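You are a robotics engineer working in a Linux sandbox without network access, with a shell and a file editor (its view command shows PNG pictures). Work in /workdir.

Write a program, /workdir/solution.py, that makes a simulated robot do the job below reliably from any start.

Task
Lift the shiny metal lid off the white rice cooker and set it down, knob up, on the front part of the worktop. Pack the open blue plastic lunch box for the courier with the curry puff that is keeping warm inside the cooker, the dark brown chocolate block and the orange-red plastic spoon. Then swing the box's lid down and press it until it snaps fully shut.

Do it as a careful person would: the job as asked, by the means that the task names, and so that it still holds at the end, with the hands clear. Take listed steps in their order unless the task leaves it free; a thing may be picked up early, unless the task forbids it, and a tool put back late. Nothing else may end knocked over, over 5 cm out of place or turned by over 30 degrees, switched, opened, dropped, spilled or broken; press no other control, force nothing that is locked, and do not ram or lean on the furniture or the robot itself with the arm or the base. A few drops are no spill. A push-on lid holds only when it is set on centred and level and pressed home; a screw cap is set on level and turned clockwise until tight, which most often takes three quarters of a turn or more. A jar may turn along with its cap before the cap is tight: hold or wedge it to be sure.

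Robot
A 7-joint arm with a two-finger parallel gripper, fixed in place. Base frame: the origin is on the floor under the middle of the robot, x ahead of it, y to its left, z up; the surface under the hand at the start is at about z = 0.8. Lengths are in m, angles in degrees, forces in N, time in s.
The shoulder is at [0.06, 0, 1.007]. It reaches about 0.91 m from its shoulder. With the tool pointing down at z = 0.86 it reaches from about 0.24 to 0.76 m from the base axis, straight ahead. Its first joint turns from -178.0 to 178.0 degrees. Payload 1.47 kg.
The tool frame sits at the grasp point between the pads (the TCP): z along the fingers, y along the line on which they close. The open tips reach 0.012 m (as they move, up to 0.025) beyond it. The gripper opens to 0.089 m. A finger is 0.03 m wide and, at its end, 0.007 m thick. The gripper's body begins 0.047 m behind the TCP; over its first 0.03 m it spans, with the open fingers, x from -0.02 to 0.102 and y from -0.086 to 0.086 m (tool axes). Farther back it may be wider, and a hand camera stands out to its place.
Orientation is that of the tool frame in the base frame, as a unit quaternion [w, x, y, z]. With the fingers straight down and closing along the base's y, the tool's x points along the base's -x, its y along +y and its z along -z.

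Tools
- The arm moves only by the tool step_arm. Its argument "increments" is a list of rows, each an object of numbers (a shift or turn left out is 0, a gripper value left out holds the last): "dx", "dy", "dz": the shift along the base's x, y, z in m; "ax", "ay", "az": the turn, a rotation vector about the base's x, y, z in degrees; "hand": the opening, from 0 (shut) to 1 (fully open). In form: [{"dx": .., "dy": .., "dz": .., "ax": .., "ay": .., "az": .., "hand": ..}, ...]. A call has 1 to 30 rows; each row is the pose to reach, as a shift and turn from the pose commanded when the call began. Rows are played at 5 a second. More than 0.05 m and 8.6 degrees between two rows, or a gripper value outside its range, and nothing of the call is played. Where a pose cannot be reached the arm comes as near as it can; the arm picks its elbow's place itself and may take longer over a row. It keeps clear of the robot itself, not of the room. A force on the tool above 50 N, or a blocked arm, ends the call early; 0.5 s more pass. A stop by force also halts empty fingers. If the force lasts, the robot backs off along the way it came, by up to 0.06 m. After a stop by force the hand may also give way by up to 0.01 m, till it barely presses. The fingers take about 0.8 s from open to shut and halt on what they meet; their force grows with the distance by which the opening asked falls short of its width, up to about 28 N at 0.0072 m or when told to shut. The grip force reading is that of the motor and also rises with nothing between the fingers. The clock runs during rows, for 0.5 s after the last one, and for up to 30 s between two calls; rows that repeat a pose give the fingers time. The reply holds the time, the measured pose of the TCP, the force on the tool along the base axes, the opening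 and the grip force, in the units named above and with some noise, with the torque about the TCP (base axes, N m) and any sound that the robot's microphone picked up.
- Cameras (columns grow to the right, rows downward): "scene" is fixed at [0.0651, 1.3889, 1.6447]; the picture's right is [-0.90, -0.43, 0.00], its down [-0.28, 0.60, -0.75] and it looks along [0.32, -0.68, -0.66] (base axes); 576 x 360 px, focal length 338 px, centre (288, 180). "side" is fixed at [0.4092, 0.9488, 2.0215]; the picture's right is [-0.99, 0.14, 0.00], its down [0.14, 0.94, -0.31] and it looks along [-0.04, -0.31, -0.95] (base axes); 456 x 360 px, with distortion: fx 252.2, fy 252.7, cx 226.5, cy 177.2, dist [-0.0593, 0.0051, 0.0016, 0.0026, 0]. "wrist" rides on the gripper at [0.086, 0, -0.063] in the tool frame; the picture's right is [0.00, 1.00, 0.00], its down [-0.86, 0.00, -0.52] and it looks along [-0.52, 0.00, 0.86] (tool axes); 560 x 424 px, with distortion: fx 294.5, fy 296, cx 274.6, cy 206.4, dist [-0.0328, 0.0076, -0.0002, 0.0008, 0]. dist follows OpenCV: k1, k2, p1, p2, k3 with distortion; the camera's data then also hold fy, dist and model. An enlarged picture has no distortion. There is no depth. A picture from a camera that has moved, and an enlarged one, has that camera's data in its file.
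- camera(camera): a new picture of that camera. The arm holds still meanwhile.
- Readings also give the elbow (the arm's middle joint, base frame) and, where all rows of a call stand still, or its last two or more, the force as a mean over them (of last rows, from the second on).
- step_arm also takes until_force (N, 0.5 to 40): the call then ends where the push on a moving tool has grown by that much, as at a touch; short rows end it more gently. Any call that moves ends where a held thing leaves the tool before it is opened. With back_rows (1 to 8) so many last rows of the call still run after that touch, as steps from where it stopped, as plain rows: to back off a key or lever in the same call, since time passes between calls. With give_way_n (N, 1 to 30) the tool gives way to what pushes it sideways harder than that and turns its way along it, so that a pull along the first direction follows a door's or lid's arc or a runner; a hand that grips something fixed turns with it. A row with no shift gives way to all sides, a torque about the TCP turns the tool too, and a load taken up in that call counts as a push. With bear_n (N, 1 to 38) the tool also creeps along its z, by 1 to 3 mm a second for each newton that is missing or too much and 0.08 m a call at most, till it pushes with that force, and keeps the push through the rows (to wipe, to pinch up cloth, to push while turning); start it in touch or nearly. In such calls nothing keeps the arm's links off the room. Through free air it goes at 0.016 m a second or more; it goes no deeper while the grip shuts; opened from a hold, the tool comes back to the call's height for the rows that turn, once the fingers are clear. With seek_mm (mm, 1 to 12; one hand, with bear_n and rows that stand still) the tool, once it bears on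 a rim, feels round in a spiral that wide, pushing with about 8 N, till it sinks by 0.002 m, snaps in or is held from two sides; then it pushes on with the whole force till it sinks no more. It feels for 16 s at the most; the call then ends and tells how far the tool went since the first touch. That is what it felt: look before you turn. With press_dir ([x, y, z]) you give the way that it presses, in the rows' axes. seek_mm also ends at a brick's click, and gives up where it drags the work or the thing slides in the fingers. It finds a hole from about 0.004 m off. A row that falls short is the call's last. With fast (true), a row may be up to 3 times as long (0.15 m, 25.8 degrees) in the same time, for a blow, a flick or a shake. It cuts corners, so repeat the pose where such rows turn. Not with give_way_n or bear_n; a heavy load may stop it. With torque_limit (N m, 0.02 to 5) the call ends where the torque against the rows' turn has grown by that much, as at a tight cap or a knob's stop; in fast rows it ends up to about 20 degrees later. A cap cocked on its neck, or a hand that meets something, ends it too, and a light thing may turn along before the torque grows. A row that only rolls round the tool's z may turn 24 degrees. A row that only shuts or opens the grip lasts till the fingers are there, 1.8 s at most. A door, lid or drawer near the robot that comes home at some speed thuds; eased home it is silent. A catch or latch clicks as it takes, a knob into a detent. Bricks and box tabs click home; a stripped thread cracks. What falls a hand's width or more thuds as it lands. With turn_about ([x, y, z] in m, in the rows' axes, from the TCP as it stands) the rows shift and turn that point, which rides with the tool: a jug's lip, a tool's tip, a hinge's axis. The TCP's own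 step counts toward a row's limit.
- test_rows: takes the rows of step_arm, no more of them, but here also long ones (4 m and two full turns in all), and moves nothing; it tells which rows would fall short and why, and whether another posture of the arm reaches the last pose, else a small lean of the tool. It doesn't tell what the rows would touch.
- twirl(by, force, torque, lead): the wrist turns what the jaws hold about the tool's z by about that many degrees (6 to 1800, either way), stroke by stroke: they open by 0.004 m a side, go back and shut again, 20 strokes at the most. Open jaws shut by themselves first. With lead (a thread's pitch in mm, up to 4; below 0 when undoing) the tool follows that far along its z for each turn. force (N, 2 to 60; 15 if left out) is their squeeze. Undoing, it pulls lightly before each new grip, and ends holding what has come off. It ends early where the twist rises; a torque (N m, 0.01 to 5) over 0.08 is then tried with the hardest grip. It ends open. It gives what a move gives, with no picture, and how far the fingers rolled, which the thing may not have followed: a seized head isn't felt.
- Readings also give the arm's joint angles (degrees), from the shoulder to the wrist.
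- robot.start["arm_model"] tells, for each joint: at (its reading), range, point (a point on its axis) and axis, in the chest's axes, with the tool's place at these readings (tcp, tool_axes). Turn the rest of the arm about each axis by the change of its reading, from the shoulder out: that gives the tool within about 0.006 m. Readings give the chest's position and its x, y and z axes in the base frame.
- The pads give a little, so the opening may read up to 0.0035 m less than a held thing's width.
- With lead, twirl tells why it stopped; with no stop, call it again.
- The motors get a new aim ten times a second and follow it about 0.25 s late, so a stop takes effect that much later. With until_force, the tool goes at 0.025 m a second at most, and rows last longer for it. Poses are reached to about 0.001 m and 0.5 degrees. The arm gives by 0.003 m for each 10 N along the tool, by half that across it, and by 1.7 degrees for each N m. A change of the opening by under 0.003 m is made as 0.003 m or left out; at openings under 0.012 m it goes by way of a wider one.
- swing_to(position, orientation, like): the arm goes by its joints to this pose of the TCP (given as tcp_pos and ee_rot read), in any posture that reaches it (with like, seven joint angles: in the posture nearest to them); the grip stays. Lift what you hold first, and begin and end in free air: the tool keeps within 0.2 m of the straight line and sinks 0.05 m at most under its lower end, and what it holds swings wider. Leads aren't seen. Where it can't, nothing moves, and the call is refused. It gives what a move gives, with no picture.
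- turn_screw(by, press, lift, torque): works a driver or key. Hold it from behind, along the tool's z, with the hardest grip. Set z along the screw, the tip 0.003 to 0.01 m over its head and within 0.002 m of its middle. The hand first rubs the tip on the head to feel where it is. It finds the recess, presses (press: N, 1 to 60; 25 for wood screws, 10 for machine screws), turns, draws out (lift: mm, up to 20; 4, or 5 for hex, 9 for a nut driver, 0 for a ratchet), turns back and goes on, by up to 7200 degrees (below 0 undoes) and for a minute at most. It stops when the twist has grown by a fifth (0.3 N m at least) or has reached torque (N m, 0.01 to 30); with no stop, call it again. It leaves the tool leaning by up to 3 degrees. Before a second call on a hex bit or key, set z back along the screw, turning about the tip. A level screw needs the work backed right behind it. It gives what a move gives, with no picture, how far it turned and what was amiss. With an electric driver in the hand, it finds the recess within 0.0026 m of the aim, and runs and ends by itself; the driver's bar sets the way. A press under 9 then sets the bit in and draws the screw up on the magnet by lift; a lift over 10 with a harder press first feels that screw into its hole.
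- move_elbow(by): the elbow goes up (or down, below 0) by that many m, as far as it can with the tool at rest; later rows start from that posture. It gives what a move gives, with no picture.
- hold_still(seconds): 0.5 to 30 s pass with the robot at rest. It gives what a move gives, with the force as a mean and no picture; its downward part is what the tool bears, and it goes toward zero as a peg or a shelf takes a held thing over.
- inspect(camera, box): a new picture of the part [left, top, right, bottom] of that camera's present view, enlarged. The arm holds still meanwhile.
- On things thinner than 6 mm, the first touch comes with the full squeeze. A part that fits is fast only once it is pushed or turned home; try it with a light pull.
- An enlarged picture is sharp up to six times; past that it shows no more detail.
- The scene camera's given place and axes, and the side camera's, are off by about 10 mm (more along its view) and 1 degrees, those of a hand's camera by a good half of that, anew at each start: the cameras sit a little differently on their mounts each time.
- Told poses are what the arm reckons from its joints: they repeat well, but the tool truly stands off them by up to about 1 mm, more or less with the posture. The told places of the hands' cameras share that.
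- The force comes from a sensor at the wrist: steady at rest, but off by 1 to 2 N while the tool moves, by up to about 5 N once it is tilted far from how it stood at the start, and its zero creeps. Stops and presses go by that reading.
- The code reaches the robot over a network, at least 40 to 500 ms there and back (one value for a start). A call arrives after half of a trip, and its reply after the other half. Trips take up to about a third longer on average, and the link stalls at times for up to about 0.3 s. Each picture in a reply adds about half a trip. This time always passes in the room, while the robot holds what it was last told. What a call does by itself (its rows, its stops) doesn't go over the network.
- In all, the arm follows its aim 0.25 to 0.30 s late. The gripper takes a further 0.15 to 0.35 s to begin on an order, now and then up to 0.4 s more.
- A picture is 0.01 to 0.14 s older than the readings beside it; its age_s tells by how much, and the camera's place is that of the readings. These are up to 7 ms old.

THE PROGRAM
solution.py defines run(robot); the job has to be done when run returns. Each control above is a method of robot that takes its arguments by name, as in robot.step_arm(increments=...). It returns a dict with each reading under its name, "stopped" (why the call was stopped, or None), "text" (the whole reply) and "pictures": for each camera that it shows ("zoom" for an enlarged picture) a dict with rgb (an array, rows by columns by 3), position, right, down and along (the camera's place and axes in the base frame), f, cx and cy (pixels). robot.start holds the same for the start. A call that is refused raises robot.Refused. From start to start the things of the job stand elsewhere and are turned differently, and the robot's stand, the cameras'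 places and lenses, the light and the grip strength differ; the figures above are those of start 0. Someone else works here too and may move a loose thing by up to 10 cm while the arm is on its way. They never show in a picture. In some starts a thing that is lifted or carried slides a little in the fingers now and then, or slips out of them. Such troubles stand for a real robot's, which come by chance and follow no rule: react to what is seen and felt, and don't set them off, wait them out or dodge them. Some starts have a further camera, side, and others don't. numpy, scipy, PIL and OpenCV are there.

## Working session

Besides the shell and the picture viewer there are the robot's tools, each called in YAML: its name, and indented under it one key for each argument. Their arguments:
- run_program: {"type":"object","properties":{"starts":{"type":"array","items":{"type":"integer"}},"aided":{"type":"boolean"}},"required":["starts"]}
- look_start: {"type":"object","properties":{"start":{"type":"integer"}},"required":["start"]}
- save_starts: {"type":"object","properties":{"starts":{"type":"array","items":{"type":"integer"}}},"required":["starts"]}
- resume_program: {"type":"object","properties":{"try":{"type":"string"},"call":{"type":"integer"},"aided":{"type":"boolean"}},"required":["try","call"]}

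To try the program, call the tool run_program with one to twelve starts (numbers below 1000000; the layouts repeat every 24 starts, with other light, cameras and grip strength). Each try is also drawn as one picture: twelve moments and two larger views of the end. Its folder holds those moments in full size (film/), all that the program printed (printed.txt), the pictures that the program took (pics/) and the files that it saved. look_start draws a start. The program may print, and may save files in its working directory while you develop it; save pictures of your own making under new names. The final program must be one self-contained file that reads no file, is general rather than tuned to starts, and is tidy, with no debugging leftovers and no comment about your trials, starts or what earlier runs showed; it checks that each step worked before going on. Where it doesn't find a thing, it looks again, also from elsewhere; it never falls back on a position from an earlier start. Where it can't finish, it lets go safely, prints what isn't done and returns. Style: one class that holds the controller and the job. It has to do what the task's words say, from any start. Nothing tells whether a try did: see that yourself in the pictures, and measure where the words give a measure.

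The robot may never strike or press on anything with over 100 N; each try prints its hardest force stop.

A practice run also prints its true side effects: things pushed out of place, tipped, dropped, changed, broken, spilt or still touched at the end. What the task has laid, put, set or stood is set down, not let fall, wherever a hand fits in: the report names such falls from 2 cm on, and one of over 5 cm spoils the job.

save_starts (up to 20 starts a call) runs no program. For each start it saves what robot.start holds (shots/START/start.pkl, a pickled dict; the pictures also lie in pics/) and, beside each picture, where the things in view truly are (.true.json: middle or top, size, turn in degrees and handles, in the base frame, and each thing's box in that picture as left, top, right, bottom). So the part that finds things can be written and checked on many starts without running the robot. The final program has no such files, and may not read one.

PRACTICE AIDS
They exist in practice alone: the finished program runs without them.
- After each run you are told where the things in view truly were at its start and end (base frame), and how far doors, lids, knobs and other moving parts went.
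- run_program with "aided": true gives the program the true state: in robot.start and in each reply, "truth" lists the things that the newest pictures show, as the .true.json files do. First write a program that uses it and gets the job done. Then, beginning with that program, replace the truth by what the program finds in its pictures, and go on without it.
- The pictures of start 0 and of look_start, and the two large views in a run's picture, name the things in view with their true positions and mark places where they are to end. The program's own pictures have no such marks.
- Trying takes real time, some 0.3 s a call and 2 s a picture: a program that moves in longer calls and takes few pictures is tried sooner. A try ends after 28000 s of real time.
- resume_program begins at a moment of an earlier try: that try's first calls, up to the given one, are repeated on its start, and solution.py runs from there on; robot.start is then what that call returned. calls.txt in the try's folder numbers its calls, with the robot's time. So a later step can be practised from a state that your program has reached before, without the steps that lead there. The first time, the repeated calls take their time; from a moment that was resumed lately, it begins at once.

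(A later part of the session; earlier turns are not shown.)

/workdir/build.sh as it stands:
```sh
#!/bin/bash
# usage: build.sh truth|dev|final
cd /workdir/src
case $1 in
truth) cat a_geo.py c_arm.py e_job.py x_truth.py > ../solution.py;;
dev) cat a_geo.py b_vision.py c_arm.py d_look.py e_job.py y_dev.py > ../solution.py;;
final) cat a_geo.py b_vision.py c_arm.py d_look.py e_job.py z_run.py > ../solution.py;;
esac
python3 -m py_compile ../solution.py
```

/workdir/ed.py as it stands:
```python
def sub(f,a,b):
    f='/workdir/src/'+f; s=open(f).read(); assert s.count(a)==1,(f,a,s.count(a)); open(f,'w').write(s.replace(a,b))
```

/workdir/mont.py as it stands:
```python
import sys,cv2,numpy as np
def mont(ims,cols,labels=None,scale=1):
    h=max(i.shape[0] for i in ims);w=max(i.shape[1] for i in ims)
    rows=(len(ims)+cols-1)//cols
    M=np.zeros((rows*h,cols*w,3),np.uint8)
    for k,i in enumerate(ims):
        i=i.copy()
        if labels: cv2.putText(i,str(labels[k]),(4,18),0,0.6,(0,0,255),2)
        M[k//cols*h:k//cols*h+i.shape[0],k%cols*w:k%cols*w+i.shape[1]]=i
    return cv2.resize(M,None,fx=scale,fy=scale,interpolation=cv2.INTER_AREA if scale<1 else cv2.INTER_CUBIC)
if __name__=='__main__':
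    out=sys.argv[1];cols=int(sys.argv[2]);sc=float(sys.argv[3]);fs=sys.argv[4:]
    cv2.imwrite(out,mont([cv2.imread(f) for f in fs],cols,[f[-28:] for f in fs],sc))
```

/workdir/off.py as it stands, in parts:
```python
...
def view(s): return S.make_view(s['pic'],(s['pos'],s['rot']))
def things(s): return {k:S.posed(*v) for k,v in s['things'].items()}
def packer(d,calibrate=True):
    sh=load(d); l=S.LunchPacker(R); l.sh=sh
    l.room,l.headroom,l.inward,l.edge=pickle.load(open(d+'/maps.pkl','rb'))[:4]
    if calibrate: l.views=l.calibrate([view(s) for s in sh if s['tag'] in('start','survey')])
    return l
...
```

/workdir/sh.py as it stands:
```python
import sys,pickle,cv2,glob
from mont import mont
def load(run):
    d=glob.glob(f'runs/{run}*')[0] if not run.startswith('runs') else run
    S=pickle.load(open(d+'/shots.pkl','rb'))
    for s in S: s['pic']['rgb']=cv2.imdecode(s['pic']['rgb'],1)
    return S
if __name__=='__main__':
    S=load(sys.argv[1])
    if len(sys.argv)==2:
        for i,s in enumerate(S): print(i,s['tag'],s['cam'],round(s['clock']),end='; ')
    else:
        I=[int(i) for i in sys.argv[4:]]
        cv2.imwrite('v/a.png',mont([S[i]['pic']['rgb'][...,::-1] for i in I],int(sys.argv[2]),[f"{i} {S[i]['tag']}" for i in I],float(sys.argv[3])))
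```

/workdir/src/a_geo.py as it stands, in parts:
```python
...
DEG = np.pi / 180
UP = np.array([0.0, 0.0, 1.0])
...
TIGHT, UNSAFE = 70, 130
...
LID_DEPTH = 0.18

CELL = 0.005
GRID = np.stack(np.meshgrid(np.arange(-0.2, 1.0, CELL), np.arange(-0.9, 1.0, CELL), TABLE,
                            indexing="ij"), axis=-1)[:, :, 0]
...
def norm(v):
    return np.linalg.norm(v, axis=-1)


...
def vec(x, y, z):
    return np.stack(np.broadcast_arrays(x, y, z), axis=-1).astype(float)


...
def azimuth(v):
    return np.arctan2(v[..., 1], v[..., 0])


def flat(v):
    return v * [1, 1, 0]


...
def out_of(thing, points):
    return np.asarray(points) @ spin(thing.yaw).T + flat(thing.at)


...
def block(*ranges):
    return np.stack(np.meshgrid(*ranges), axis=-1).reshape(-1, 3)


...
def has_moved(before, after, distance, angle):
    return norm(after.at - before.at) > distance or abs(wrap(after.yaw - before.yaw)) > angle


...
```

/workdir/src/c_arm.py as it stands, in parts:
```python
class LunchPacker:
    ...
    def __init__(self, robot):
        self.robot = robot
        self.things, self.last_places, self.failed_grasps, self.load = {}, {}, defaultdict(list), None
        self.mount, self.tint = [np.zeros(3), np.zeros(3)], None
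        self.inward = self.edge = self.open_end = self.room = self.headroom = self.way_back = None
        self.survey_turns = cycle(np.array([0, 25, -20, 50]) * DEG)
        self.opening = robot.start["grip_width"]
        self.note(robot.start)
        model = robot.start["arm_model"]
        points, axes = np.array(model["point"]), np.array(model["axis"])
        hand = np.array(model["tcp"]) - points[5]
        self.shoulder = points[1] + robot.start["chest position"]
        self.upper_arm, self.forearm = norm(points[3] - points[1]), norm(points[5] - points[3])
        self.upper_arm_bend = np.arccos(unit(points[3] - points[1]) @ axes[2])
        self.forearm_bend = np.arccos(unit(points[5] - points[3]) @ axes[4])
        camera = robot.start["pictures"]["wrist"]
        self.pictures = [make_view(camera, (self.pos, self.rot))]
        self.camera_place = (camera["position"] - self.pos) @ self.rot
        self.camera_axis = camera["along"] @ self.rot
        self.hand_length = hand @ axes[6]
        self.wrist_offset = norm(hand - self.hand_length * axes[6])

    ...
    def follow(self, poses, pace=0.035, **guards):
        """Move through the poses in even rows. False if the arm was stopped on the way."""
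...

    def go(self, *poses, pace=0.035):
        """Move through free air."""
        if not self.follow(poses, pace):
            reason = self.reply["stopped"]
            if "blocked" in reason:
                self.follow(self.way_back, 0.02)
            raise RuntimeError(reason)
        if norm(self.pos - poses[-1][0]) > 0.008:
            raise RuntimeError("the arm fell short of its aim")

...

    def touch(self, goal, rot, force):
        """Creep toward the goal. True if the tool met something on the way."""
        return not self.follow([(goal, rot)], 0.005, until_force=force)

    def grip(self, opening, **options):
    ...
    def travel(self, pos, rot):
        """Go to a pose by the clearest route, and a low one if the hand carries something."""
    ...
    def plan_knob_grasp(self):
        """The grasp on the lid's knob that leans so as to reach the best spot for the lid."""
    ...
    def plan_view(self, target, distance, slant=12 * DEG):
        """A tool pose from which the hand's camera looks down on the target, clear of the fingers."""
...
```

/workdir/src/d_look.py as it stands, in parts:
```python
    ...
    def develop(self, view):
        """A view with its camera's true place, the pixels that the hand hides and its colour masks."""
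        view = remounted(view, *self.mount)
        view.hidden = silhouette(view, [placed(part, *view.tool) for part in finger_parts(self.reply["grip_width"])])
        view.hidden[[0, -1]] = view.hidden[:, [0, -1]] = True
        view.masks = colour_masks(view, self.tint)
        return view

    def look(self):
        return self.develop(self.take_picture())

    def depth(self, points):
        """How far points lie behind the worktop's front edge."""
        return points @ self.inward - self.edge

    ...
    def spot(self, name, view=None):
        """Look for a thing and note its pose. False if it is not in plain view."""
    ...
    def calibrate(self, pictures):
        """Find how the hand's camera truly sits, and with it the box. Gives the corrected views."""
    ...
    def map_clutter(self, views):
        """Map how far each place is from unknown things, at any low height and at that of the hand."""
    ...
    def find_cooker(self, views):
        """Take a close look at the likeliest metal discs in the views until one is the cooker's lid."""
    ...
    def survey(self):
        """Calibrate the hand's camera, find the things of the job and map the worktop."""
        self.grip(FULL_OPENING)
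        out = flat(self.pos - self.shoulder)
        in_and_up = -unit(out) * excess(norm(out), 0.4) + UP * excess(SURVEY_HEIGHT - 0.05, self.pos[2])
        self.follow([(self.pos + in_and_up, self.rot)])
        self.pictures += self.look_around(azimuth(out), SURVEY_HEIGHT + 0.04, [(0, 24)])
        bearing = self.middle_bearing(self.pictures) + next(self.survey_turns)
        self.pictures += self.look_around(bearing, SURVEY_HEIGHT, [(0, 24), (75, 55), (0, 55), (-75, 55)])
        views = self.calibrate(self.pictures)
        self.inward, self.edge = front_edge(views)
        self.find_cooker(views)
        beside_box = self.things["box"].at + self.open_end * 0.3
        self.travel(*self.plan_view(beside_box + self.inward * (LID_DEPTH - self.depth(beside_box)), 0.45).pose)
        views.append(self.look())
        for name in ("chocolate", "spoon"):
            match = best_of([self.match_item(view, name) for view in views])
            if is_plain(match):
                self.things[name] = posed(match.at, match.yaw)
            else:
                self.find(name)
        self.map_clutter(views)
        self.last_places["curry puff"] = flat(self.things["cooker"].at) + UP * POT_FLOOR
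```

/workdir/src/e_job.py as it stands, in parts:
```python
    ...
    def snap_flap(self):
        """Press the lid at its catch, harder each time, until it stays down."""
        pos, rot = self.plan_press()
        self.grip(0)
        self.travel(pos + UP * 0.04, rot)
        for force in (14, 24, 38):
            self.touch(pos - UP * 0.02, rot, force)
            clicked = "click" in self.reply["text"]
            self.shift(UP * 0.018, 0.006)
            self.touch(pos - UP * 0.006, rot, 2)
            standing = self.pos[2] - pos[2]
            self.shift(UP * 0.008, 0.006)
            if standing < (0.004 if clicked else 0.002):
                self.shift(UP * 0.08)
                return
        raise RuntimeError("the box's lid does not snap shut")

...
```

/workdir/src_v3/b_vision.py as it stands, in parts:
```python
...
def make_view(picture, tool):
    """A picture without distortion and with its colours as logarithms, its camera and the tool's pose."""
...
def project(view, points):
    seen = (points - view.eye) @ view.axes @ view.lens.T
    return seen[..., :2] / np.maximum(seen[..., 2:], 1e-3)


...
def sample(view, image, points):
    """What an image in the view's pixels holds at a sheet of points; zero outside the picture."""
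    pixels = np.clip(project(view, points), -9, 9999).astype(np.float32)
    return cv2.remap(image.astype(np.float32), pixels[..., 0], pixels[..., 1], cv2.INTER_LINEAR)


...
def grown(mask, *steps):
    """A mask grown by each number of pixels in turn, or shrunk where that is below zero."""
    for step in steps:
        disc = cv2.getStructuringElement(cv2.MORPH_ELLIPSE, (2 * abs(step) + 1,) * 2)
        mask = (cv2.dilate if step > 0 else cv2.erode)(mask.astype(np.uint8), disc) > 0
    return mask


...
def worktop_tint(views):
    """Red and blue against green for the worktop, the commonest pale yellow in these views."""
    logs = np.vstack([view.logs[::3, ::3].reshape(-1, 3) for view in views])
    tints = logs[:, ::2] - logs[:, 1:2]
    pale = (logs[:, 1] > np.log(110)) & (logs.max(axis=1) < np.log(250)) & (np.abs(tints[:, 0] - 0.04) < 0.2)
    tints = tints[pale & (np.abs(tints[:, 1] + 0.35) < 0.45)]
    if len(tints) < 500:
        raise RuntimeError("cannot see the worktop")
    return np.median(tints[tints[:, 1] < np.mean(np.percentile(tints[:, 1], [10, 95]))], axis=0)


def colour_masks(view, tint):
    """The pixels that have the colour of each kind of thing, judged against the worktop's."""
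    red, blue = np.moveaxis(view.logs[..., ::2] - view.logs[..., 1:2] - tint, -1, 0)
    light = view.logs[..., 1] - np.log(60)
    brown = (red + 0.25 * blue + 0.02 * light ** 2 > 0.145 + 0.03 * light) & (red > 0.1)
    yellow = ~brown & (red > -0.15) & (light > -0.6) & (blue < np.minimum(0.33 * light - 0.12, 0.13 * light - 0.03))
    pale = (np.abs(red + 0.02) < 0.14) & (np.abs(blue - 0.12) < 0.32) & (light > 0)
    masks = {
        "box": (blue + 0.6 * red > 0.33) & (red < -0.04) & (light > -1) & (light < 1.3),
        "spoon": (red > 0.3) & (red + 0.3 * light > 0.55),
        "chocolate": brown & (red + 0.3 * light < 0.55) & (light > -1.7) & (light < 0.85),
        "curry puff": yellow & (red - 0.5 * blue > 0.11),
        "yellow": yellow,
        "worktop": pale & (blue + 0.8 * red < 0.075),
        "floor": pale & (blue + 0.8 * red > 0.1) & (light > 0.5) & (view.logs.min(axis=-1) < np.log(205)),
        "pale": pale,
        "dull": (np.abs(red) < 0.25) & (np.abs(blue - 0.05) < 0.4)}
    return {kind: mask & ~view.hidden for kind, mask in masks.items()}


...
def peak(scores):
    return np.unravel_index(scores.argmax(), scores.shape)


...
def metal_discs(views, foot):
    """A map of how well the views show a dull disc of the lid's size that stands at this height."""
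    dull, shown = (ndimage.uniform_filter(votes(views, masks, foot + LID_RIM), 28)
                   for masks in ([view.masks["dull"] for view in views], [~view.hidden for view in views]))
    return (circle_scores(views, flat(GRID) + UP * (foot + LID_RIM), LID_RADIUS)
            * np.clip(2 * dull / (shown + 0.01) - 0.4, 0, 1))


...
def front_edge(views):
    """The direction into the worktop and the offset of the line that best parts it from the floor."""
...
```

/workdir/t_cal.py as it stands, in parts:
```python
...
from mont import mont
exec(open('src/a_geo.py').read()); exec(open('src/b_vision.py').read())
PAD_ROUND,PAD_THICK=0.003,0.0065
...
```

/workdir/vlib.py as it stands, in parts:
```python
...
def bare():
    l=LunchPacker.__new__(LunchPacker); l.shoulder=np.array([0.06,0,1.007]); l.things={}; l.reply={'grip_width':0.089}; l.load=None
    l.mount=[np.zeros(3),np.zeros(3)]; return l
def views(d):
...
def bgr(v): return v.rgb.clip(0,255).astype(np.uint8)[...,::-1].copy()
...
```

```bash
cd /workdir && cat two.py data.py | head -50; python3 two.py 3 0.7 036_start253:0,1,2,3,4,5
```

```text
import sys,cv2
from sh import load
from mont import mont
# usage: two.py cols scale run:idx,idx ...
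ims=[];labs=[]
for a in sys.argv[3:]:
    r,I=a.split(':'); S=load('runs/'+r)
    for i in map(int,I.split(',')): ims.append(S[i]['pic']['rgb'][...,::-1]); labs.append(f"{r[4:]} {i} {S[i]['tag']}")
cv2.imwrite('v/a.png',mont(ims,int(sys.argv[1]),labs,float(sys.argv[2])))
import pickle,glob,cv2,numpy as np,os
from sh import load
NAMES = {"lid": "rice cooker lid", "curry puff": "curry puff", "chocolate": "chocolate block", "spoon": "soup spoon", "cooker": "rice cooker pot"}
def runs(pat='0[12][03-9]'):
    return [d for d in sorted(glob.glob(f'runs/{pat}_*')) if os.path.exists(d+'/shots.pkl')]
def tr(x,name):
    n=NAMES.get(name,'lunch box' if name=='box' else name)
    t=[t for t in x['truth'] or [] if t['name']==n]
    return t[-1] if t else None
def worktop(S):
    for x in S:
        t=tr(x,'worktop')
        if t: return t
```

```bash
cd /workdir && cat > t_bright.py <<'E'
from vlib import *
from sh import load
d='runs/'+sys.argv[1]; S=load(d)[:6]
vs=[make_view(s['pic'],(s['pos'],s['rot'])) for s in S]
l=bare(); V=l.calibrate(vs); inward,edge=front_edge(V); print('tint',l.tint,'edge',azimuth(inward)/DEG,edge)
ims=[]
for i in map(int,sys.argv[2].split(',')):
    v=V[i]; M=np.zeros_like(bgr(v))
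    for k,c in (('dull',(90,90,90)),('pale',(200,200,200)),('worktop',(0,220,220)),('floor',(220,120,220)),('box',(255,0,0)),('chocolate',(0,60,120)),('spoon',(0,0,255))): M[v.masks[k]]=c
    ims.append(np.vstack([bgr(v),M]))
cv2.imwrite('v/a.png',cv2.resize(np.hstack(ims),None,fx=0.6,fy=0.6,interpolation=cv2.INTER_AREA))
E
python3 t_bright.py 036_start253 0,2,3,4
```

```text
tint [ 0.20078468 -0.32663321] edge 2.0 -0.20500000000000007
```

View /workdir/v/a.png

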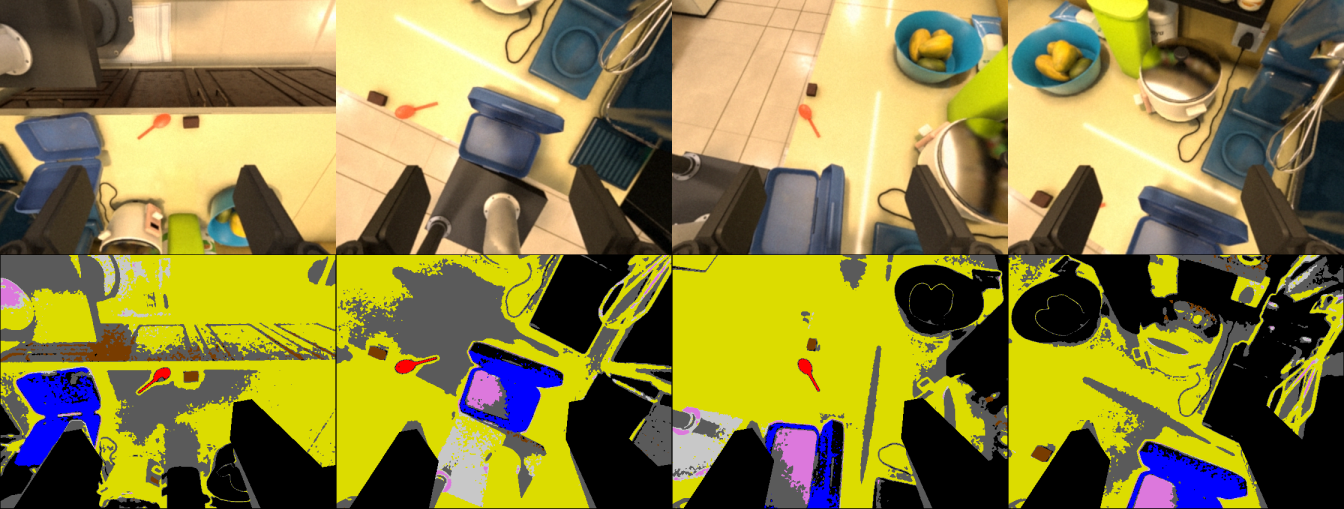

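```bash
cd /workdir && cat > t_tint.py <<'E'
from vlib import *
from sh import load
for r in sys.argv[1:]:
    S=load('runs/'+r)[:6]; vs=[make_view(s['pic'],(s['pos'],s['rot'])) for s in S]
    print(r,'tint',np.round(worktop_tint(vs),2))
    top=block(np.arange(0.24,0.5,0.01),np.arange(0.25,0.9,0.01),0.8); flo=block(np.arange(-0.5,0.1,0.02),np.arange(0.4,1.3,0.02),0.0)
    for nm,P in(('top',top),('floor',flo)):
        L=np.vstack([sample(v,v.logs,P[None])[0] for v in vs]); L=L[(L[:,1]>np.log(100))]
        G=np.exp(L[:,1])-4; t=L[:,::2]-L[:,1:2]; out=[]
        for a,b in((100,170),(170,200),(200,220),(220,235),(235,248),(248,256)):
            k=(G>=a)&(G<b)
            if k.sum()>15: out.append(f"G{a}: n{k.sum()} {np.median(t[k,0]):.2f},{np.median(t[k,1]):.2f}")
        print('  ',nm,' | '.join(out))
E
python3 t_tint.py 036_start253 036_start251 036_start216 036_start279 036_start204 036_start263 030_start133
```

```text
036_start253 tint [ 0.2  -0.33]
   top G100: n140 0.44,-0.51 | G170: n101 0.16,-0.44 | G200: n419 0.16,-0.49 | G220: n2399 0.10,-0.47 | G235: n2567 0.05,-0.46 | G248: n1074 0.01,-0.43
   floor G100: n224 0.23,-0.39 | G170: n1535 0.21,-0.32 | G200: n1714 0.19,-0.31 | G220: n436 0.10,-0.31 | G235: n257 0.05,-0.43 | G248: n94 0.01,-0.43
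036_start251 tint [ 0.05 -0.38]
   top G100: n175 0.52,-0.43 | G170: n113 0.06,-0.36 | G200: n108 0.05,-0.36 | G220: n181 0.05,-0.36 | G235: n1238 0.04,-0.35 | G248: n4798 0.00,-0.33
   floor G100: n30 0.07,-0.24 | G170: n272 0.08,-0.25 | G200: n1212 0.08,-0.21 | G220: n1517 0.07,-0.21 | G235: n593 0.05,-0.21 | G248: n719 0.00,-0.31
036_start216 tint [ 0.06 -0.4 ]
   top G100: n1527 -0.11,0.14 | G170: n199 0.04,-0.36 | G200: n202 0.05,-0.38 | G220: n250 0.05,-0.39 | G235: n1095 0.04,-0.38 | G248: n2883 0.00,-0.35
   floor G100: n124 -0.10,0.12 | G170: n181 0.09,-0.31 | G200: n288 0.08,-0.26 | G220: n2411 0.08,-0.25 | G235: n771 0.06,-0.24 | G248: n554 0.01,-0.34
036_start279 tint [ 0.02 -0.34]
   top G100: n1620 -0.19,0.22 | G170: n165 -0.00,-0.18 | G200: n100 0.02,-0.34 | G220: n750 0.01,-0.30 | G235: n861 0.00,-0.29 | G248: n1685 0.00,-0.26
   floor G100: n414 -0.15,0.18 | G170: n221 0.07,-0.28 | G200: n1054 0.05,-0.23 | G220: n1164 0.05,-0.22 | G235: n526 0.03,-0.22 | G248: n456 0.00,-0.24
036_start204 tint [-0.09 -0.27]
   top G100: n1472 -0.26,0.23 | G170: n186 -0.07,-0.29 | G200: n772 -0.09,-0.24 | G220: n1971 -0.10,-0.20 | G235: n555 -0.10,-0.19
   floor G100: n598 -0.35,0.31 | G170: n189 -0.06,-0.17 | G200: n1111 -0.07,-0.12 | G220: n1507 -0.08,-0.12 | G235: n194 -0.10,-0.07
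036_start263 tint [ 0.06 -0.38]
   top G100: n2173 0.06,-0.38 | G170: n3306 0.06,-0.37 | G200: n320 0.05,-0.35 | G220: n128 0.04,-0.19 | G235: n38 0.04,-0.20
   floor G100: n3551 0.06,-0.18 | G170: n530 0.05,-0.16
030_start133 tint [ 0.01 -0.41]
   top G100: n156 0.08,-0.45 | G170: n171 0.01,-0.42 | G200: n2220 0.01,-0.40 | G220: n2015 0.01,-0.38 | G235: n982 0.01,-0.39 | G248: n522 0.00,-0.37
   floor G100: n252 0.06,-0.40 | G170: n1864 0.03,-0.26 | G200: n1348 0.03,-0.26 | G220: n402 0.01,-0.37 | G235: n131 0.00,-0.37
```

```bash
cd /workdir && python3 - <<'E'
from ed import sub
sub('b_vision.py','''    pale = (logs[:, 1] > np.log(110)) & (logs.max(axis=1) < np.log(250)) & (np.abs(tints[:, 0] - 0.04) < 0.2)
    tints = tints[pale & (np.abs(tints[:, 1] + 0.35) < 0.45)]
    if len(tints) < 500:
        raise RuntimeError("cannot see the worktop")
    return np.median(tints[tints[:, 1] < np.mean(np.percentile(tints[:, 1], [10, 95]))], axis=0)
''','''    pale = (logs[:, 1] > np.log(100)) & (np.abs(tints[:, 0] - 0.05) < 0.22) & (np.abs(tints[:, 1] + 0.38) < 0.42)
    if pale.sum() < 500:
        raise RuntimeError("cannot see the worktop")
    yellow = pale & (tints[:, 1] < np.mean(np.percentile(tints[pale, 1], [10, 90])))
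    tint = np.median(tints[yellow], axis=0)
    unclipped = yellow & (logs.max(axis=1) <= max(CLIPPED, np.percentile(logs[yellow].max(axis=1), 3)))
    return np.array([np.median(tints[unclipped, 0]), tint[1]])
''')
sub('b_vision.py','''    light = view.logs[..., 1] - np.log(60)
''','''    red = np.where(view.logs[..., 0] > CLIPPED, np.maximum(red, 0), red)
    light = view.logs[..., 1] - np.log(60)
''')
sub('a_geo.py','''CELL = 0.005
''','''# The logarithm of the brightness from which a colour channel may be clipped.
CLIPPED = np.log(250)

CELL = 0.005
''')
E
cat off.py; cat t_spot.py | head -30; cat sh.py
```

```text
# offline packer from a saved run
import pickle,numpy as np,cv2,solution as S
START=pickle.load(open('shots/0/start.pkl','rb'))
class R: start=START; Refused=KeyError
def load(d):
    sh=pickle.load(open(d+'/shots.pkl','rb'))
    for s in sh: s['pic']['rgb']=cv2.imdecode(s['pic']['rgb'],1)
    return sh
def view(s): return S.make_view(s['pic'],(s['pos'],s['rot']))
def things(s): return {k:S.posed(*v) for k,v in s['things'].items()}
def packer(d,calibrate=True):
    sh=load(d); l=S.LunchPacker(R); l.sh=sh
    l.room,l.headroom,l.inward,l.edge=pickle.load(open(d+'/maps.pkl','rb'))[:4]
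    if calibrate: l.views=l.calibrate([view(s) for s in sh if s['tag'] in('start','survey')])
    return l
def kitchen(l,p):
    c=l.things['cooker'].at; d=p-c
    return np.array([0.69+d@l.inward,0.295+d@np.cross(S.UP,l.inward)])
import glob,sys,numpy as np,solution as S,off,cv2
from mont import mont
ims=[];labs=[]
for d in sorted(sum([glob.glob(f'runs/{p}*') for p in sys.argv[1:]],[])):
    l=off.packer(d)
    k=[i for i,s in enumerate(l.sh) if s['tag']=='spot lid' and s['width']<0.08][0]
    l.things=off.things(l.sh[k]); views=l.views
    l.reply=dict(l.reply,grip_width=0.089)
    views+= [l.develop(off.view(s)) for s in l.sh[:k] if s['tag']=='overview']
    l.map_clutter(views)
    p=l.plan_knob_grasp(); q=l.plan_lid_spot(S.as_load('lid',l.things['lid'],p.pose,p.width)); at=q.place.at
    kk=off.kitchen(l,at)
    gaps={n:round(1000*(l.distances(n,at+S.vec(0,0,[0.005,0.04,0.13,0.17] if n=='box' else [0.005])).min()-0.101)) for n in l.things if n not in('lid','cooker')}
    print(d[5:],'cost %.0f'%q.cost,np.round(kk,2),'basin %.0f'%(1000*(S.norm(kk-[0.625,0.705])-0.101-0.14)),gaps,'open',round(l.open_end@np.cross(S.UP,l.inward)))
    im=np.zeros(l.room.shape+(3,),np.uint8); im[l.room>0]=(0,160,0); im[l.headroom>0]+=np.array((90,60,60),np.uint8)
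    im[np.abs(l.depth(S.GRID))<0.004]=(0,0,255)
    for n,t in list(l.things.items())+[('spot',q.place)]:
        c=np.rint((t.at[:2]-S.GRID[0,0,:2])/S.CELL).astype(int); r={'spot':20,'lid':1,'cooker':25,'box':18}.get(n,4)
        cv2.circle(im,(int(c[1]),int(c[0])),r,(0,255,255) if n=='spot' else (255,255,255),1)
    ims.append(np.ascontiguousarray(im[::-1,::-1][:190])); labs.append(d[5:])
cv2.imwrite('v/a.png',mont(ims,4,labs,1.0))
import sys,pickle,cv2,glob
from mont import mont
def load(run):
    d=glob.glob(f'runs/{run}*')[0] if not run.startswith('runs') else run
    S=pickle.load(open(d+'/shots.pkl','rb'))
    for s in S: s['pic']['rgb']=cv2.imdecode(s['pic']['rgb'],1)
    return S
if __name__=='__main__':
    S=load(sys.argv[1])
    if len(sys.argv)==2:
        for i,s in enumerate(S): print(i,s['tag'],s['cam'],round(s['clock']),end='; ')
    else:
        I=[int(i) for i in sys.argv[4:]]
        cv2.imwrite('v/a.png',mont([S[i]['pic']['rgb'][...,::-1] for i in I],int(sys.argv[2]),[f"{i} {S[i]['tag']}" for i in I],float(sys.argv[3])))
```

```bash
cd /workdir && cat > t_cast.py <<'E'
import glob,sys,copy,numpy as np,solution as S,off,cv2,multiprocessing as mp
CASTS={'asis':None,'warmB':(0.19,-0.52,250),'warmD':(0.19,-0.52,130),'coolB':(-0.1,-0.22,258),'coolD':(-0.1,-0.22,130),'grnB':(-0.1,-0.52,262),'magB':(0.17,-0.24,240),'whiteB':(0.05,-0.38,272)}
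def work(job):
    d,name=job; l=off.packer(d); sh=l.sh; ref=(l.inward,l.edge); box0=l.things['box']
    if CASTS[name]:
        g0=np.median(np.concatenate([v.rgb[v.masks['worktop']][:,1] for v in l.views[2:]]))
        r,b,g=CASTS[name]; gain=np.exp([r-l.tint[0],0,b-l.tint[1]])*g/g0
        for s in sh: s['pic']['rgb']=np.clip(s['pic']['rgb']*gain+0.5,0,255).astype(np.uint8)
    bad=[]; l.things={}
    try: views=l.calibrate([off.view(s) for s in sh if s['tag'] in('start','survey')][:6])
    except RuntimeError as e: return d,name,[str(e)]
    if S.has_moved(box0,l.things['box'],0.004,2*S.DEG): bad.append('boxpose')
    l.inward,l.edge=S.front_edge(views)
    k=[i for i,s in enumerate(sh) if s['tag']=='spot lid' and s['width']<0.08]
    if not k: return d,name,['tint %s edge %.0f %.3f'%(np.round(l.tint,2),S.azimuth(l.inward)/S.DEG,l.edge)]
    k=k[0]; T=off.things(sh[k]); c=T['cooker'].at
    if l.inward@ref[0]<0.997 or abs(l.depth(c)-0.47)>0.025: bad.append('edge %.0f %.3f'%(S.azimuth(l.inward)/S.DEG,l.depth(c)))
    discs=S.metal_discs(views,S.LID_SEAT)*(l.depth(S.GRID)>0.1)*(S.norm(S.GRID-l.shoulder)<S.REACH)
    if discs.max()<0.4 or S.norm(S.flat(S.GRID[S.peak(discs)]-c))>0.03: bad.append('disc %.2f'%discs.max())
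    l.things=T; l.map_clutter(views+[l.develop(off.view(s)) for s in sh[:k] if s['tag']=='overview'])
    if l.open_end@np.cross(S.UP,l.inward)<0.5: bad.append('openend')
    try:
        p=l.plan_knob_grasp()
        if p.cost>65: bad.append('lidcost %.0f'%p.cost)
    except RuntimeError as e: bad.append(str(e))
    for i,s in enumerate(sh[:-1]):
        n=s['tag'][5:]
        if not s['tag'].startswith('spot') or i<k or n not in sh[i+1]['things'] or sh[i+1]['load']: continue
        l.things=off.things(s); l.reply=dict(l.reply,grip_width=s['width']); want=off.things(sh[i+1])[n]
        if n in l.things and np.array_equal(l.things[n].at,want.at): continue
        v=l.develop(off.view(s))
        if not l.spot(n,v): bad.append(f'{i}:no {n}')
        elif S.norm(l.things[n].at-want.at)>0.004 and n in s['things'] and S.norm(s['things'][n][0]-want.at)<0.02: bad.append(f'{i}:{n} off {S.norm(l.things[n].at-want.at)*1000:.0f}')
        if n=='box' and s['width']>0.08 and want.tilt>1 and i>k+6:
            bad+=[f'{i}:inbox {m}' for m in S.SIZES if not l.spot(m,v)]
    return d,name,bad
if __name__=='__main__':
    names=list(CASTS) if sys.argv[1]=='all' else sys.argv[1].split(',')
    jobs=[(d,n) for d in sorted(sum([glob.glob(f'runs/{p}*') for p in sys.argv[2:]],[])) for n in names]
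    R=mp.Pool(2).map(work,jobs,1)
    for d,n,b in R:
        if b: print(d[5:],n,b)
    print(sum(not b for *_,b in R),'clean of',len(R))
E
./build.sh dev; export OMP_NUM_THREADS=1; time python3 t_cast.py asis 036 2>&1 | tail -14 | cut -c1-200; time python3 t_cast.py all 030_start132 030_start133 030_start137 036_start263 030_start140 2>&1 | tail -40 | cut -c1-220
```

```text
FileNotFoundError: [Errno 2] No such file or directory: 'runs/036_start253/maps.pkl'
"""

The above exception was the direct cause of the following exception:

Traceback (most recent call last):
  File "/workdir/t_cast.py", line 40, in <module>
    R=mp.Pool(2).map(work,jobs,1)
FileNotFoundError: [Errno 2] No such file or directory: 'runs/036_start253/maps.pkl'
030_start132 warmB ['edge -10 0.409', 'openend', '15:no chocolate']
030_start132 grnB ['edge -16 0.342', 'openend', '15:no chocolate', '18:no spoon', '21:inbox curry puff', '21:inbox spoon']
030_start133 warmB ['18:no spoon', '21:inbox spoon']
030_start133 coolB ['18:spoon off 70']
030_start133 grnB ['edge -11 0.311', '15:no chocolate', '18:no spoon', '21:inbox curry puff', '21:inbox chocolate', '21:inbox spoon']
030_start133 magB ['18:no spoon', '21:inbox spoon']
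030_start133 whiteB ['edge -10 0.353', '15:no chocolate', '18:no spoon', '21:inbox chocolate', '21:inbox spoon']
030_start137 grnB ['edge -54 0.338', 'lidcost 69', '21:inbox curry puff', '21:inbox chocolate', '21:inbox spoon']
030_start140 warmB ['21:inbox spoon']
030_start140 grnB ['edge -11 0.329', '18:no spoon']
030_start140 whiteB ['edge -3 0.435']
036_start263 grnB ['edge -9 0.354', '18:no spoon']
28 clean of 40
real	0m25.892s
user	0m46.160s
sys	0m0.995s

real	1m28.419s
user	2m50.595s
sys	0m3.208s
```

```bash
cd /workdir && cp runs/030_start133/maps.pkl runs/036_start253/ && cat > t_cast2.py <<'E'
import sys,numpy as np,solution as S,off,cv2
from t_cast import CASTS
ims=[]
for a in sys.argv[1:]:
    d,name,i=a.split(':'); l=off.packer('runs/'+d); sh=l.sh
    if CASTS[name]:
        g0=np.median(np.concatenate([v.rgb[v.masks['worktop']][:,1] for v in l.views[2:]]))
        r,b,g=CASTS[name]; gain=np.exp([r-l.tint[0],0,b-l.tint[1]])*g/g0
        for s in sh: s['pic']['rgb']=np.clip(s['pic']['rgb']*gain+0.5,0,255).astype(np.uint8)
    l.things={}; l.calibrate([off.view(s) for s in sh[:6]]); print(a,np.round(l.tint,2))
    s=sh[int(i)]; l.reply=dict(l.reply,grip_width=s['width']); v=l.develop(off.view(s))
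    im=v.rgb.clip(0,255).astype(np.uint8)[...,::-1]; M=np.zeros_like(im)
    for k,c in (('dull',(90,90,90)),('pale',(200,200,200)),('worktop',(0,220,220)),('floor',(220,120,220)),('box',(255,0,0)),('chocolate',(0,60,120)),('spoon',(0,0,255)),('curry puff',(0,160,0))): M[v.masks[k]]=c
    ims.append(np.vstack([im,M]))
cv2.imwrite('v/a.png',cv2.resize(np.hstack(ims),None,fx=0.5,fy=0.5,interpolation=cv2.INTER_AREA))
E
python3 t_cast2.py 030_start132:warmB:2 030_start132:warmB:15 030_start133:warmB:18 030_start133:warmB:21 030_start133:grnB:2 036_start253:asis:2
```

```text
030_start132:warmB:2 [ 0.18 -0.48]
030_start132:warmB:15 [ 0.18 -0.48]
030_start133:warmB:18 [ 0.19 -0.49]
030_start133:warmB:21 [ 0.19 -0.49]
030_start133:grnB:2 [-0.09 -0.51]
036_start253:asis:2 [ 0.2  -0.47]
```

View /workdir/v/a.png

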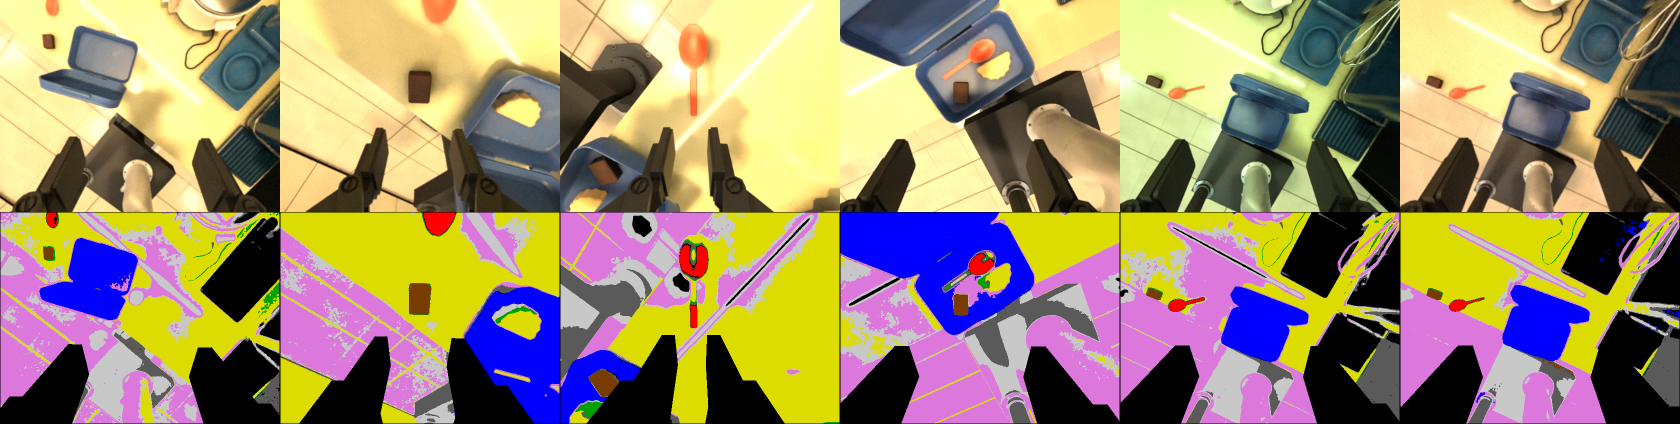

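```bash
cd /workdir && python3 - <<'E'
from ed import sub
sub('b_vision.py','''    red = np.where(view.logs[..., 0] > CLIPPED, np.maximum(red, 0), red)
''','''    red_clipped, green_clipped = np.moveaxis(view.logs[..., :2] > CLIPPED, -1, 0)
    red = np.where(green_clipped, 0, np.where(red_clipped, np.maximum(red, 0), red))
''')
sub('b_vision.py','''        "spoon": (red > 0.3) & (red + 0.3 * light > 0.55),
''','''        "spoon": ((red > 0.3) & (red + 0.3 * light > 0.55)) | (red_clipped & (red > 0.11) & (blue > 0.08)),
''')
sub('b_vision.py','''        "floor": pale & (blue + 0.8 * red > 0.1) & (light > 0.5) & (view.logs.min(axis=-1) < np.log(205)),
''','''        "floor": pale & (blue + 0.8 * red > 0.1) & (light > 0.5) & (view.logs[..., 2] < np.log(205)) & ~green_clipped,
''')
sub('b_vision.py','''    pale = (np.abs(red + 0.02) < 0.14) & (np.abs(blue - 0.12) < 0.32) & (light > 0)
''','''    pale = (np.abs(red + 0.02) < 0.14) & ((np.abs(blue - 0.12) < 0.32) | (red_clipped & green_clipped)) & (light > 0)
''')
sub('b_vision.py','''    red = np.where(green_clipped, 0, np.where(red_clipped, np.maximum(red, 0), red))
''','''    red = np.where(red_clipped, np.maximum(red, 0), red)
    red = np.where(green_clipped, np.minimum(red, 0), red)
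''')
E
./build.sh dev; export OMP_NUM_THREADS=1; python3 t_cast.py asis 036 2>&1 | tail -14 | cut -c1-200; python3 t_cast.py all 030_start132 030_start133 030_start137 036_start263 030_start140 2>&1 | tail -40 | cut -c1-220
```

```text
036_start253 asis ['tint [ 0.2  -0.47] edge 0 0.225']
11 clean of 12
030_start133 warmB ['18:no spoon', '21:inbox spoon']
030_start133 magB ['18:no spoon', '21:inbox spoon']
030_start133 whiteB ['18:no spoon', '21:inbox spoon']
030_start140 warmB ['21:inbox spoon']
36 clean of 40
```

```bash
cd /workdir && python3 - <<'E'
from ed import sub
sub('b_vision.py','''        "spoon": ((red > 0.3) & (red + 0.3 * light > 0.55)) | (red_clipped & (red > 0.11) & (blue > 0.08)),
''','''        "spoon": orange | (red_clipped & (blue > 0.1) & ((red > 0.11) | grown(orange, 25, -24))),
''')
sub('b_vision.py','''    masks = {
        "box"''','''    orange = (red > 0.3) & (red + 0.3 * light > 0.55)
    masks = {
        "box"''')
E
./build.sh dev; export OMP_NUM_THREADS=1; python3 t_cast.py warmB,magB,whiteB 030_start133 030_start140 2>&1 | tail -40 | cut -c1-220
python3 - <<'E'
import off,numpy as np,cv2,solution as S
from t_cast import CASTS
ims=[]
for d,i in (('030_start133',18),('030_start133',21),('030_start140',21)):
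    l=off.packer('runs/'+d); sh=l.sh
    g0=np.median(np.concatenate([v.rgb[v.masks['worktop']][:,1] for v in l.views[2:]])); r,b,g=CASTS['warmB']; gain=np.exp([r-l.tint[0],0,b-l.tint[1]])*g/g0
    for s in sh: s['pic']['rgb']=np.clip(s['pic']['rgb']*gain+0.5,0,255).astype(np.uint8)
    l.things={}; l.calibrate([off.view(s) for s in sh[:6]]); s=sh[i]; l.reply=dict(l.reply,grip_width=s['width']); v=l.develop(off.view(s))
    t=off.things(sh[i+1])['spoon']; c=S.project(v,t.at).astype(int); x0,y0=max(c[0]-110,0),max(c[1]-110,0)
    im=v.rgb.clip(0,255).astype(np.uint8)[...,::-1].copy(); m=v.masks['spoon']; M=im.copy(); M[m&~S.grown(m,-1)]=(255,0,0)
    ims.append(np.hstack([im[y0:y0+220,x0:x0+220],M[y0:y0+220,x0:x0+220]]))
    hp=S.out_of(t,S.vec(np.linspace(-0.06,0.05,8),0,0.803)); print(S.sample(v,v.rgb,hp[None])[0].astype(int).tolist())
cv2.imwrite('v/a.png',np.hstack(ims))
E
```

```text
030_start133 warmB ['18:no spoon', '21:inbox spoon']
030_start133 magB ['18:no spoon', '21:inbox spoon']
030_start133 whiteB ['18:no spoon', '21:inbox spoon']
030_start140 warmB ['21:inbox spoon']
2 clean of 6
[[255, 99, 51], [255, 97, 48], [255, 167, 95], [255, 203, 126], [255, 213, 132], [255, 139, 72], [255, 189, 114], [255, 178, 104]]
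[[255, 182, 108], [255, 190, 114], [255, 192, 117], [255, 194, 118], [255, 175, 103], [255, 97, 47], [255, 133, 74], [255, 171, 98]]
[[255, 158, 92], [255, 169, 98], [255, 179, 106], [255, 186, 110], [255, 180, 108], [255, 89, 46], [207, 80, 43], [182, 62, 30]]
```

View /workdir/v/a.png

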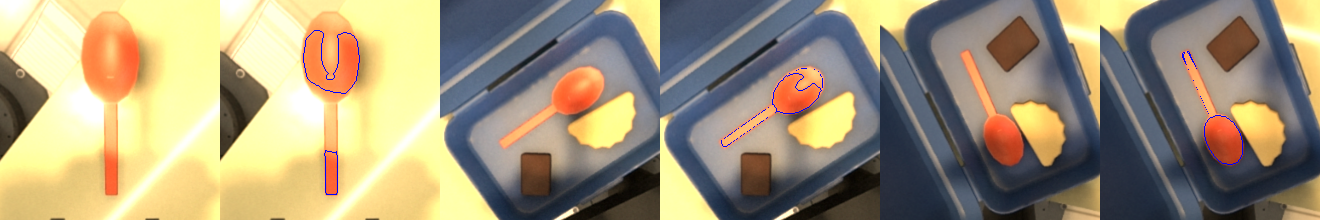

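```bash
cd /workdir && python3 - <<'E'
from ed import sub
sub('b_vision.py','''        "spoon": orange | (red_clipped & (blue > 0.1) & ((red > 0.11) | grown(orange, 25, -24))),
''','''        "spoon": ((red > 0.3) & (red + 0.3 * light > 0.55)) | glossy_orange,
''')
sub('b_vision.py','''    orange = (red > 0.3) & (red + 0.3 * light > 0.55)
''','''    glossy_orange = red_clipped & (red > 0.04 + np.abs(blue) / 2) & (blue > -0.13)
''')
E
./build.sh dev; export OMP_NUM_THREADS=1; python3 t_cast.py warmB,magB,whiteB,grnB,coolB 030_start13[1345689] 030_start14[012] 2>&1 | tail -40 | cut -c1-220; python3 t_cast.py asis 036 030 029 2>&1 | tail -14 | cut -c1-200
```

```text
50 clean of 50
036_start253 asis ['tint [ 0.2  -0.47] edge 0 0.225']
34 clean of 35
```

```bash
cd /workdir && python3 - <<'E'
from ed import sub
sub('d_look.py','''        self.find_cooker(views)
        beside_box = self.things["box"].at + self.open_end * 0.3
        self.travel(*self.plan_view(beside_box + self.inward * (LID_DEPTH - self.depth(beside_box)), 0.45).pose)
        views.append(self.look())
''','''        if self.depth(self.shoulder) > -0.08 or not 0 < self.depth(self.things["box"].at) < 0.4:
            raise RuntimeError("cannot make out the worktop's edge")
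        self.find_cooker(views)
        beside_box = self.things["box"].at + self.open_end * 0.3
        overview = self.plan_view(beside_box + self.inward * (LID_DEPTH - self.depth(beside_box)), 0.45)
        if overview.cost < TIGHT / 2:
            self.travel(*overview.pose)
            views.append(self.look())
''')
sub('c_arm.py','''    def go(self, *poses, pace=0.035):
        """Move through free air."""
        if not self.follow(poses, pace):
            reason = self.reply["stopped"]
            if "blocked" in reason:
                self.follow(self.way_back, 0.02)
            raise RuntimeError(reason)
''','''    def go(self, *poses, pace=0.035):
        """Move through free air, and slowly once the arm has met something there."""
        if not self.follow(poses, pace / 2 if self.has_knocked else pace):
            reason = self.reply["stopped"]
            self.has_knocked |= "left the tool" not in reason
            if "blocked" in reason:
                self.follow(self.way_back, 0.02)
            raise RuntimeError(reason)
''')
sub('c_arm.py','''        self.opening = robot.start["grip_width"]
''','''        self.opening, self.has_knocked = robot.start["grip_width"], False
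''')
sub('c_arm.py','''    def touch(self, goal, rot, force):
        """Creep toward the goal. True if the tool met something on the way."""
        return not self.follow([(goal, rot)], 0.005, until_force=force)
''','''    def touch(self, goal, rot, force, pace=0.005):
        """Creep toward the goal. True if the tool met something on the way."""
        return not self.follow([(goal, rot)], pace, until_force=force)
''')
sub('e_job.py','''        for force in (14, 24, 38):
            self.touch(pos - UP * 0.02, rot, force)
''','''        self.touch(pos + UP * 0.016, rot, 2)
        for force in (18, 28, 38):
            self.touch(pos - UP * 0.02, rot, force, 0.002)
''')
E
./build.sh dev; grep -h "plan_view" runs/03[06]_*/log.txt | awk '{print int($4/10)*10}' | sort -n | uniq -c | tr '\n' ';'; echo; grep -h -c "click" runs/030_*/log.txt | tr '\n' ' '; grep -h "click" runs/030_start13[1-3]/log.txt | cut -c1-200; grep -n "step_arm" runs/036_start259/calls.txt | tail -7 | cut -c1-160
```

```text
    149 0;      2 10;      1 20;      1 30;      1 40;      1 60;
1 1 1 1 1 1 1 1 1 1 1 1   t278 [0.2347, 0.1115, 0.9025] F [-0.1, -0.2, 0.3] w 0.0 20.5 [31, -56, 1, 169, 1, 66, 57] stopped in row 11: touch heard: click
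  t259 [0.4007, 0.4107, 0.899] F [0.4, -0.7, 0.9] w 0.0 13.9 [53, 15, -3, 109, 0, 54, -1] stopped in row 12: touch heard: click
  t296 [0.2349, 0.1154, 0.9025] F [0.2, -0.1, 0.3] w 0.0 20.0 [33, -55, 0, 169, 0, 66, -46] stopped in row 11: touch heard: click
113:113 285.3 s step_arm
115:115 290.0 s step_arm
116:116 291.9 s step_arm
117:117 294.0 s step_arm
118:118 295.5 s step_arm
119:119 297.2 s step_arm
120:120 298.7 s step_arm
```

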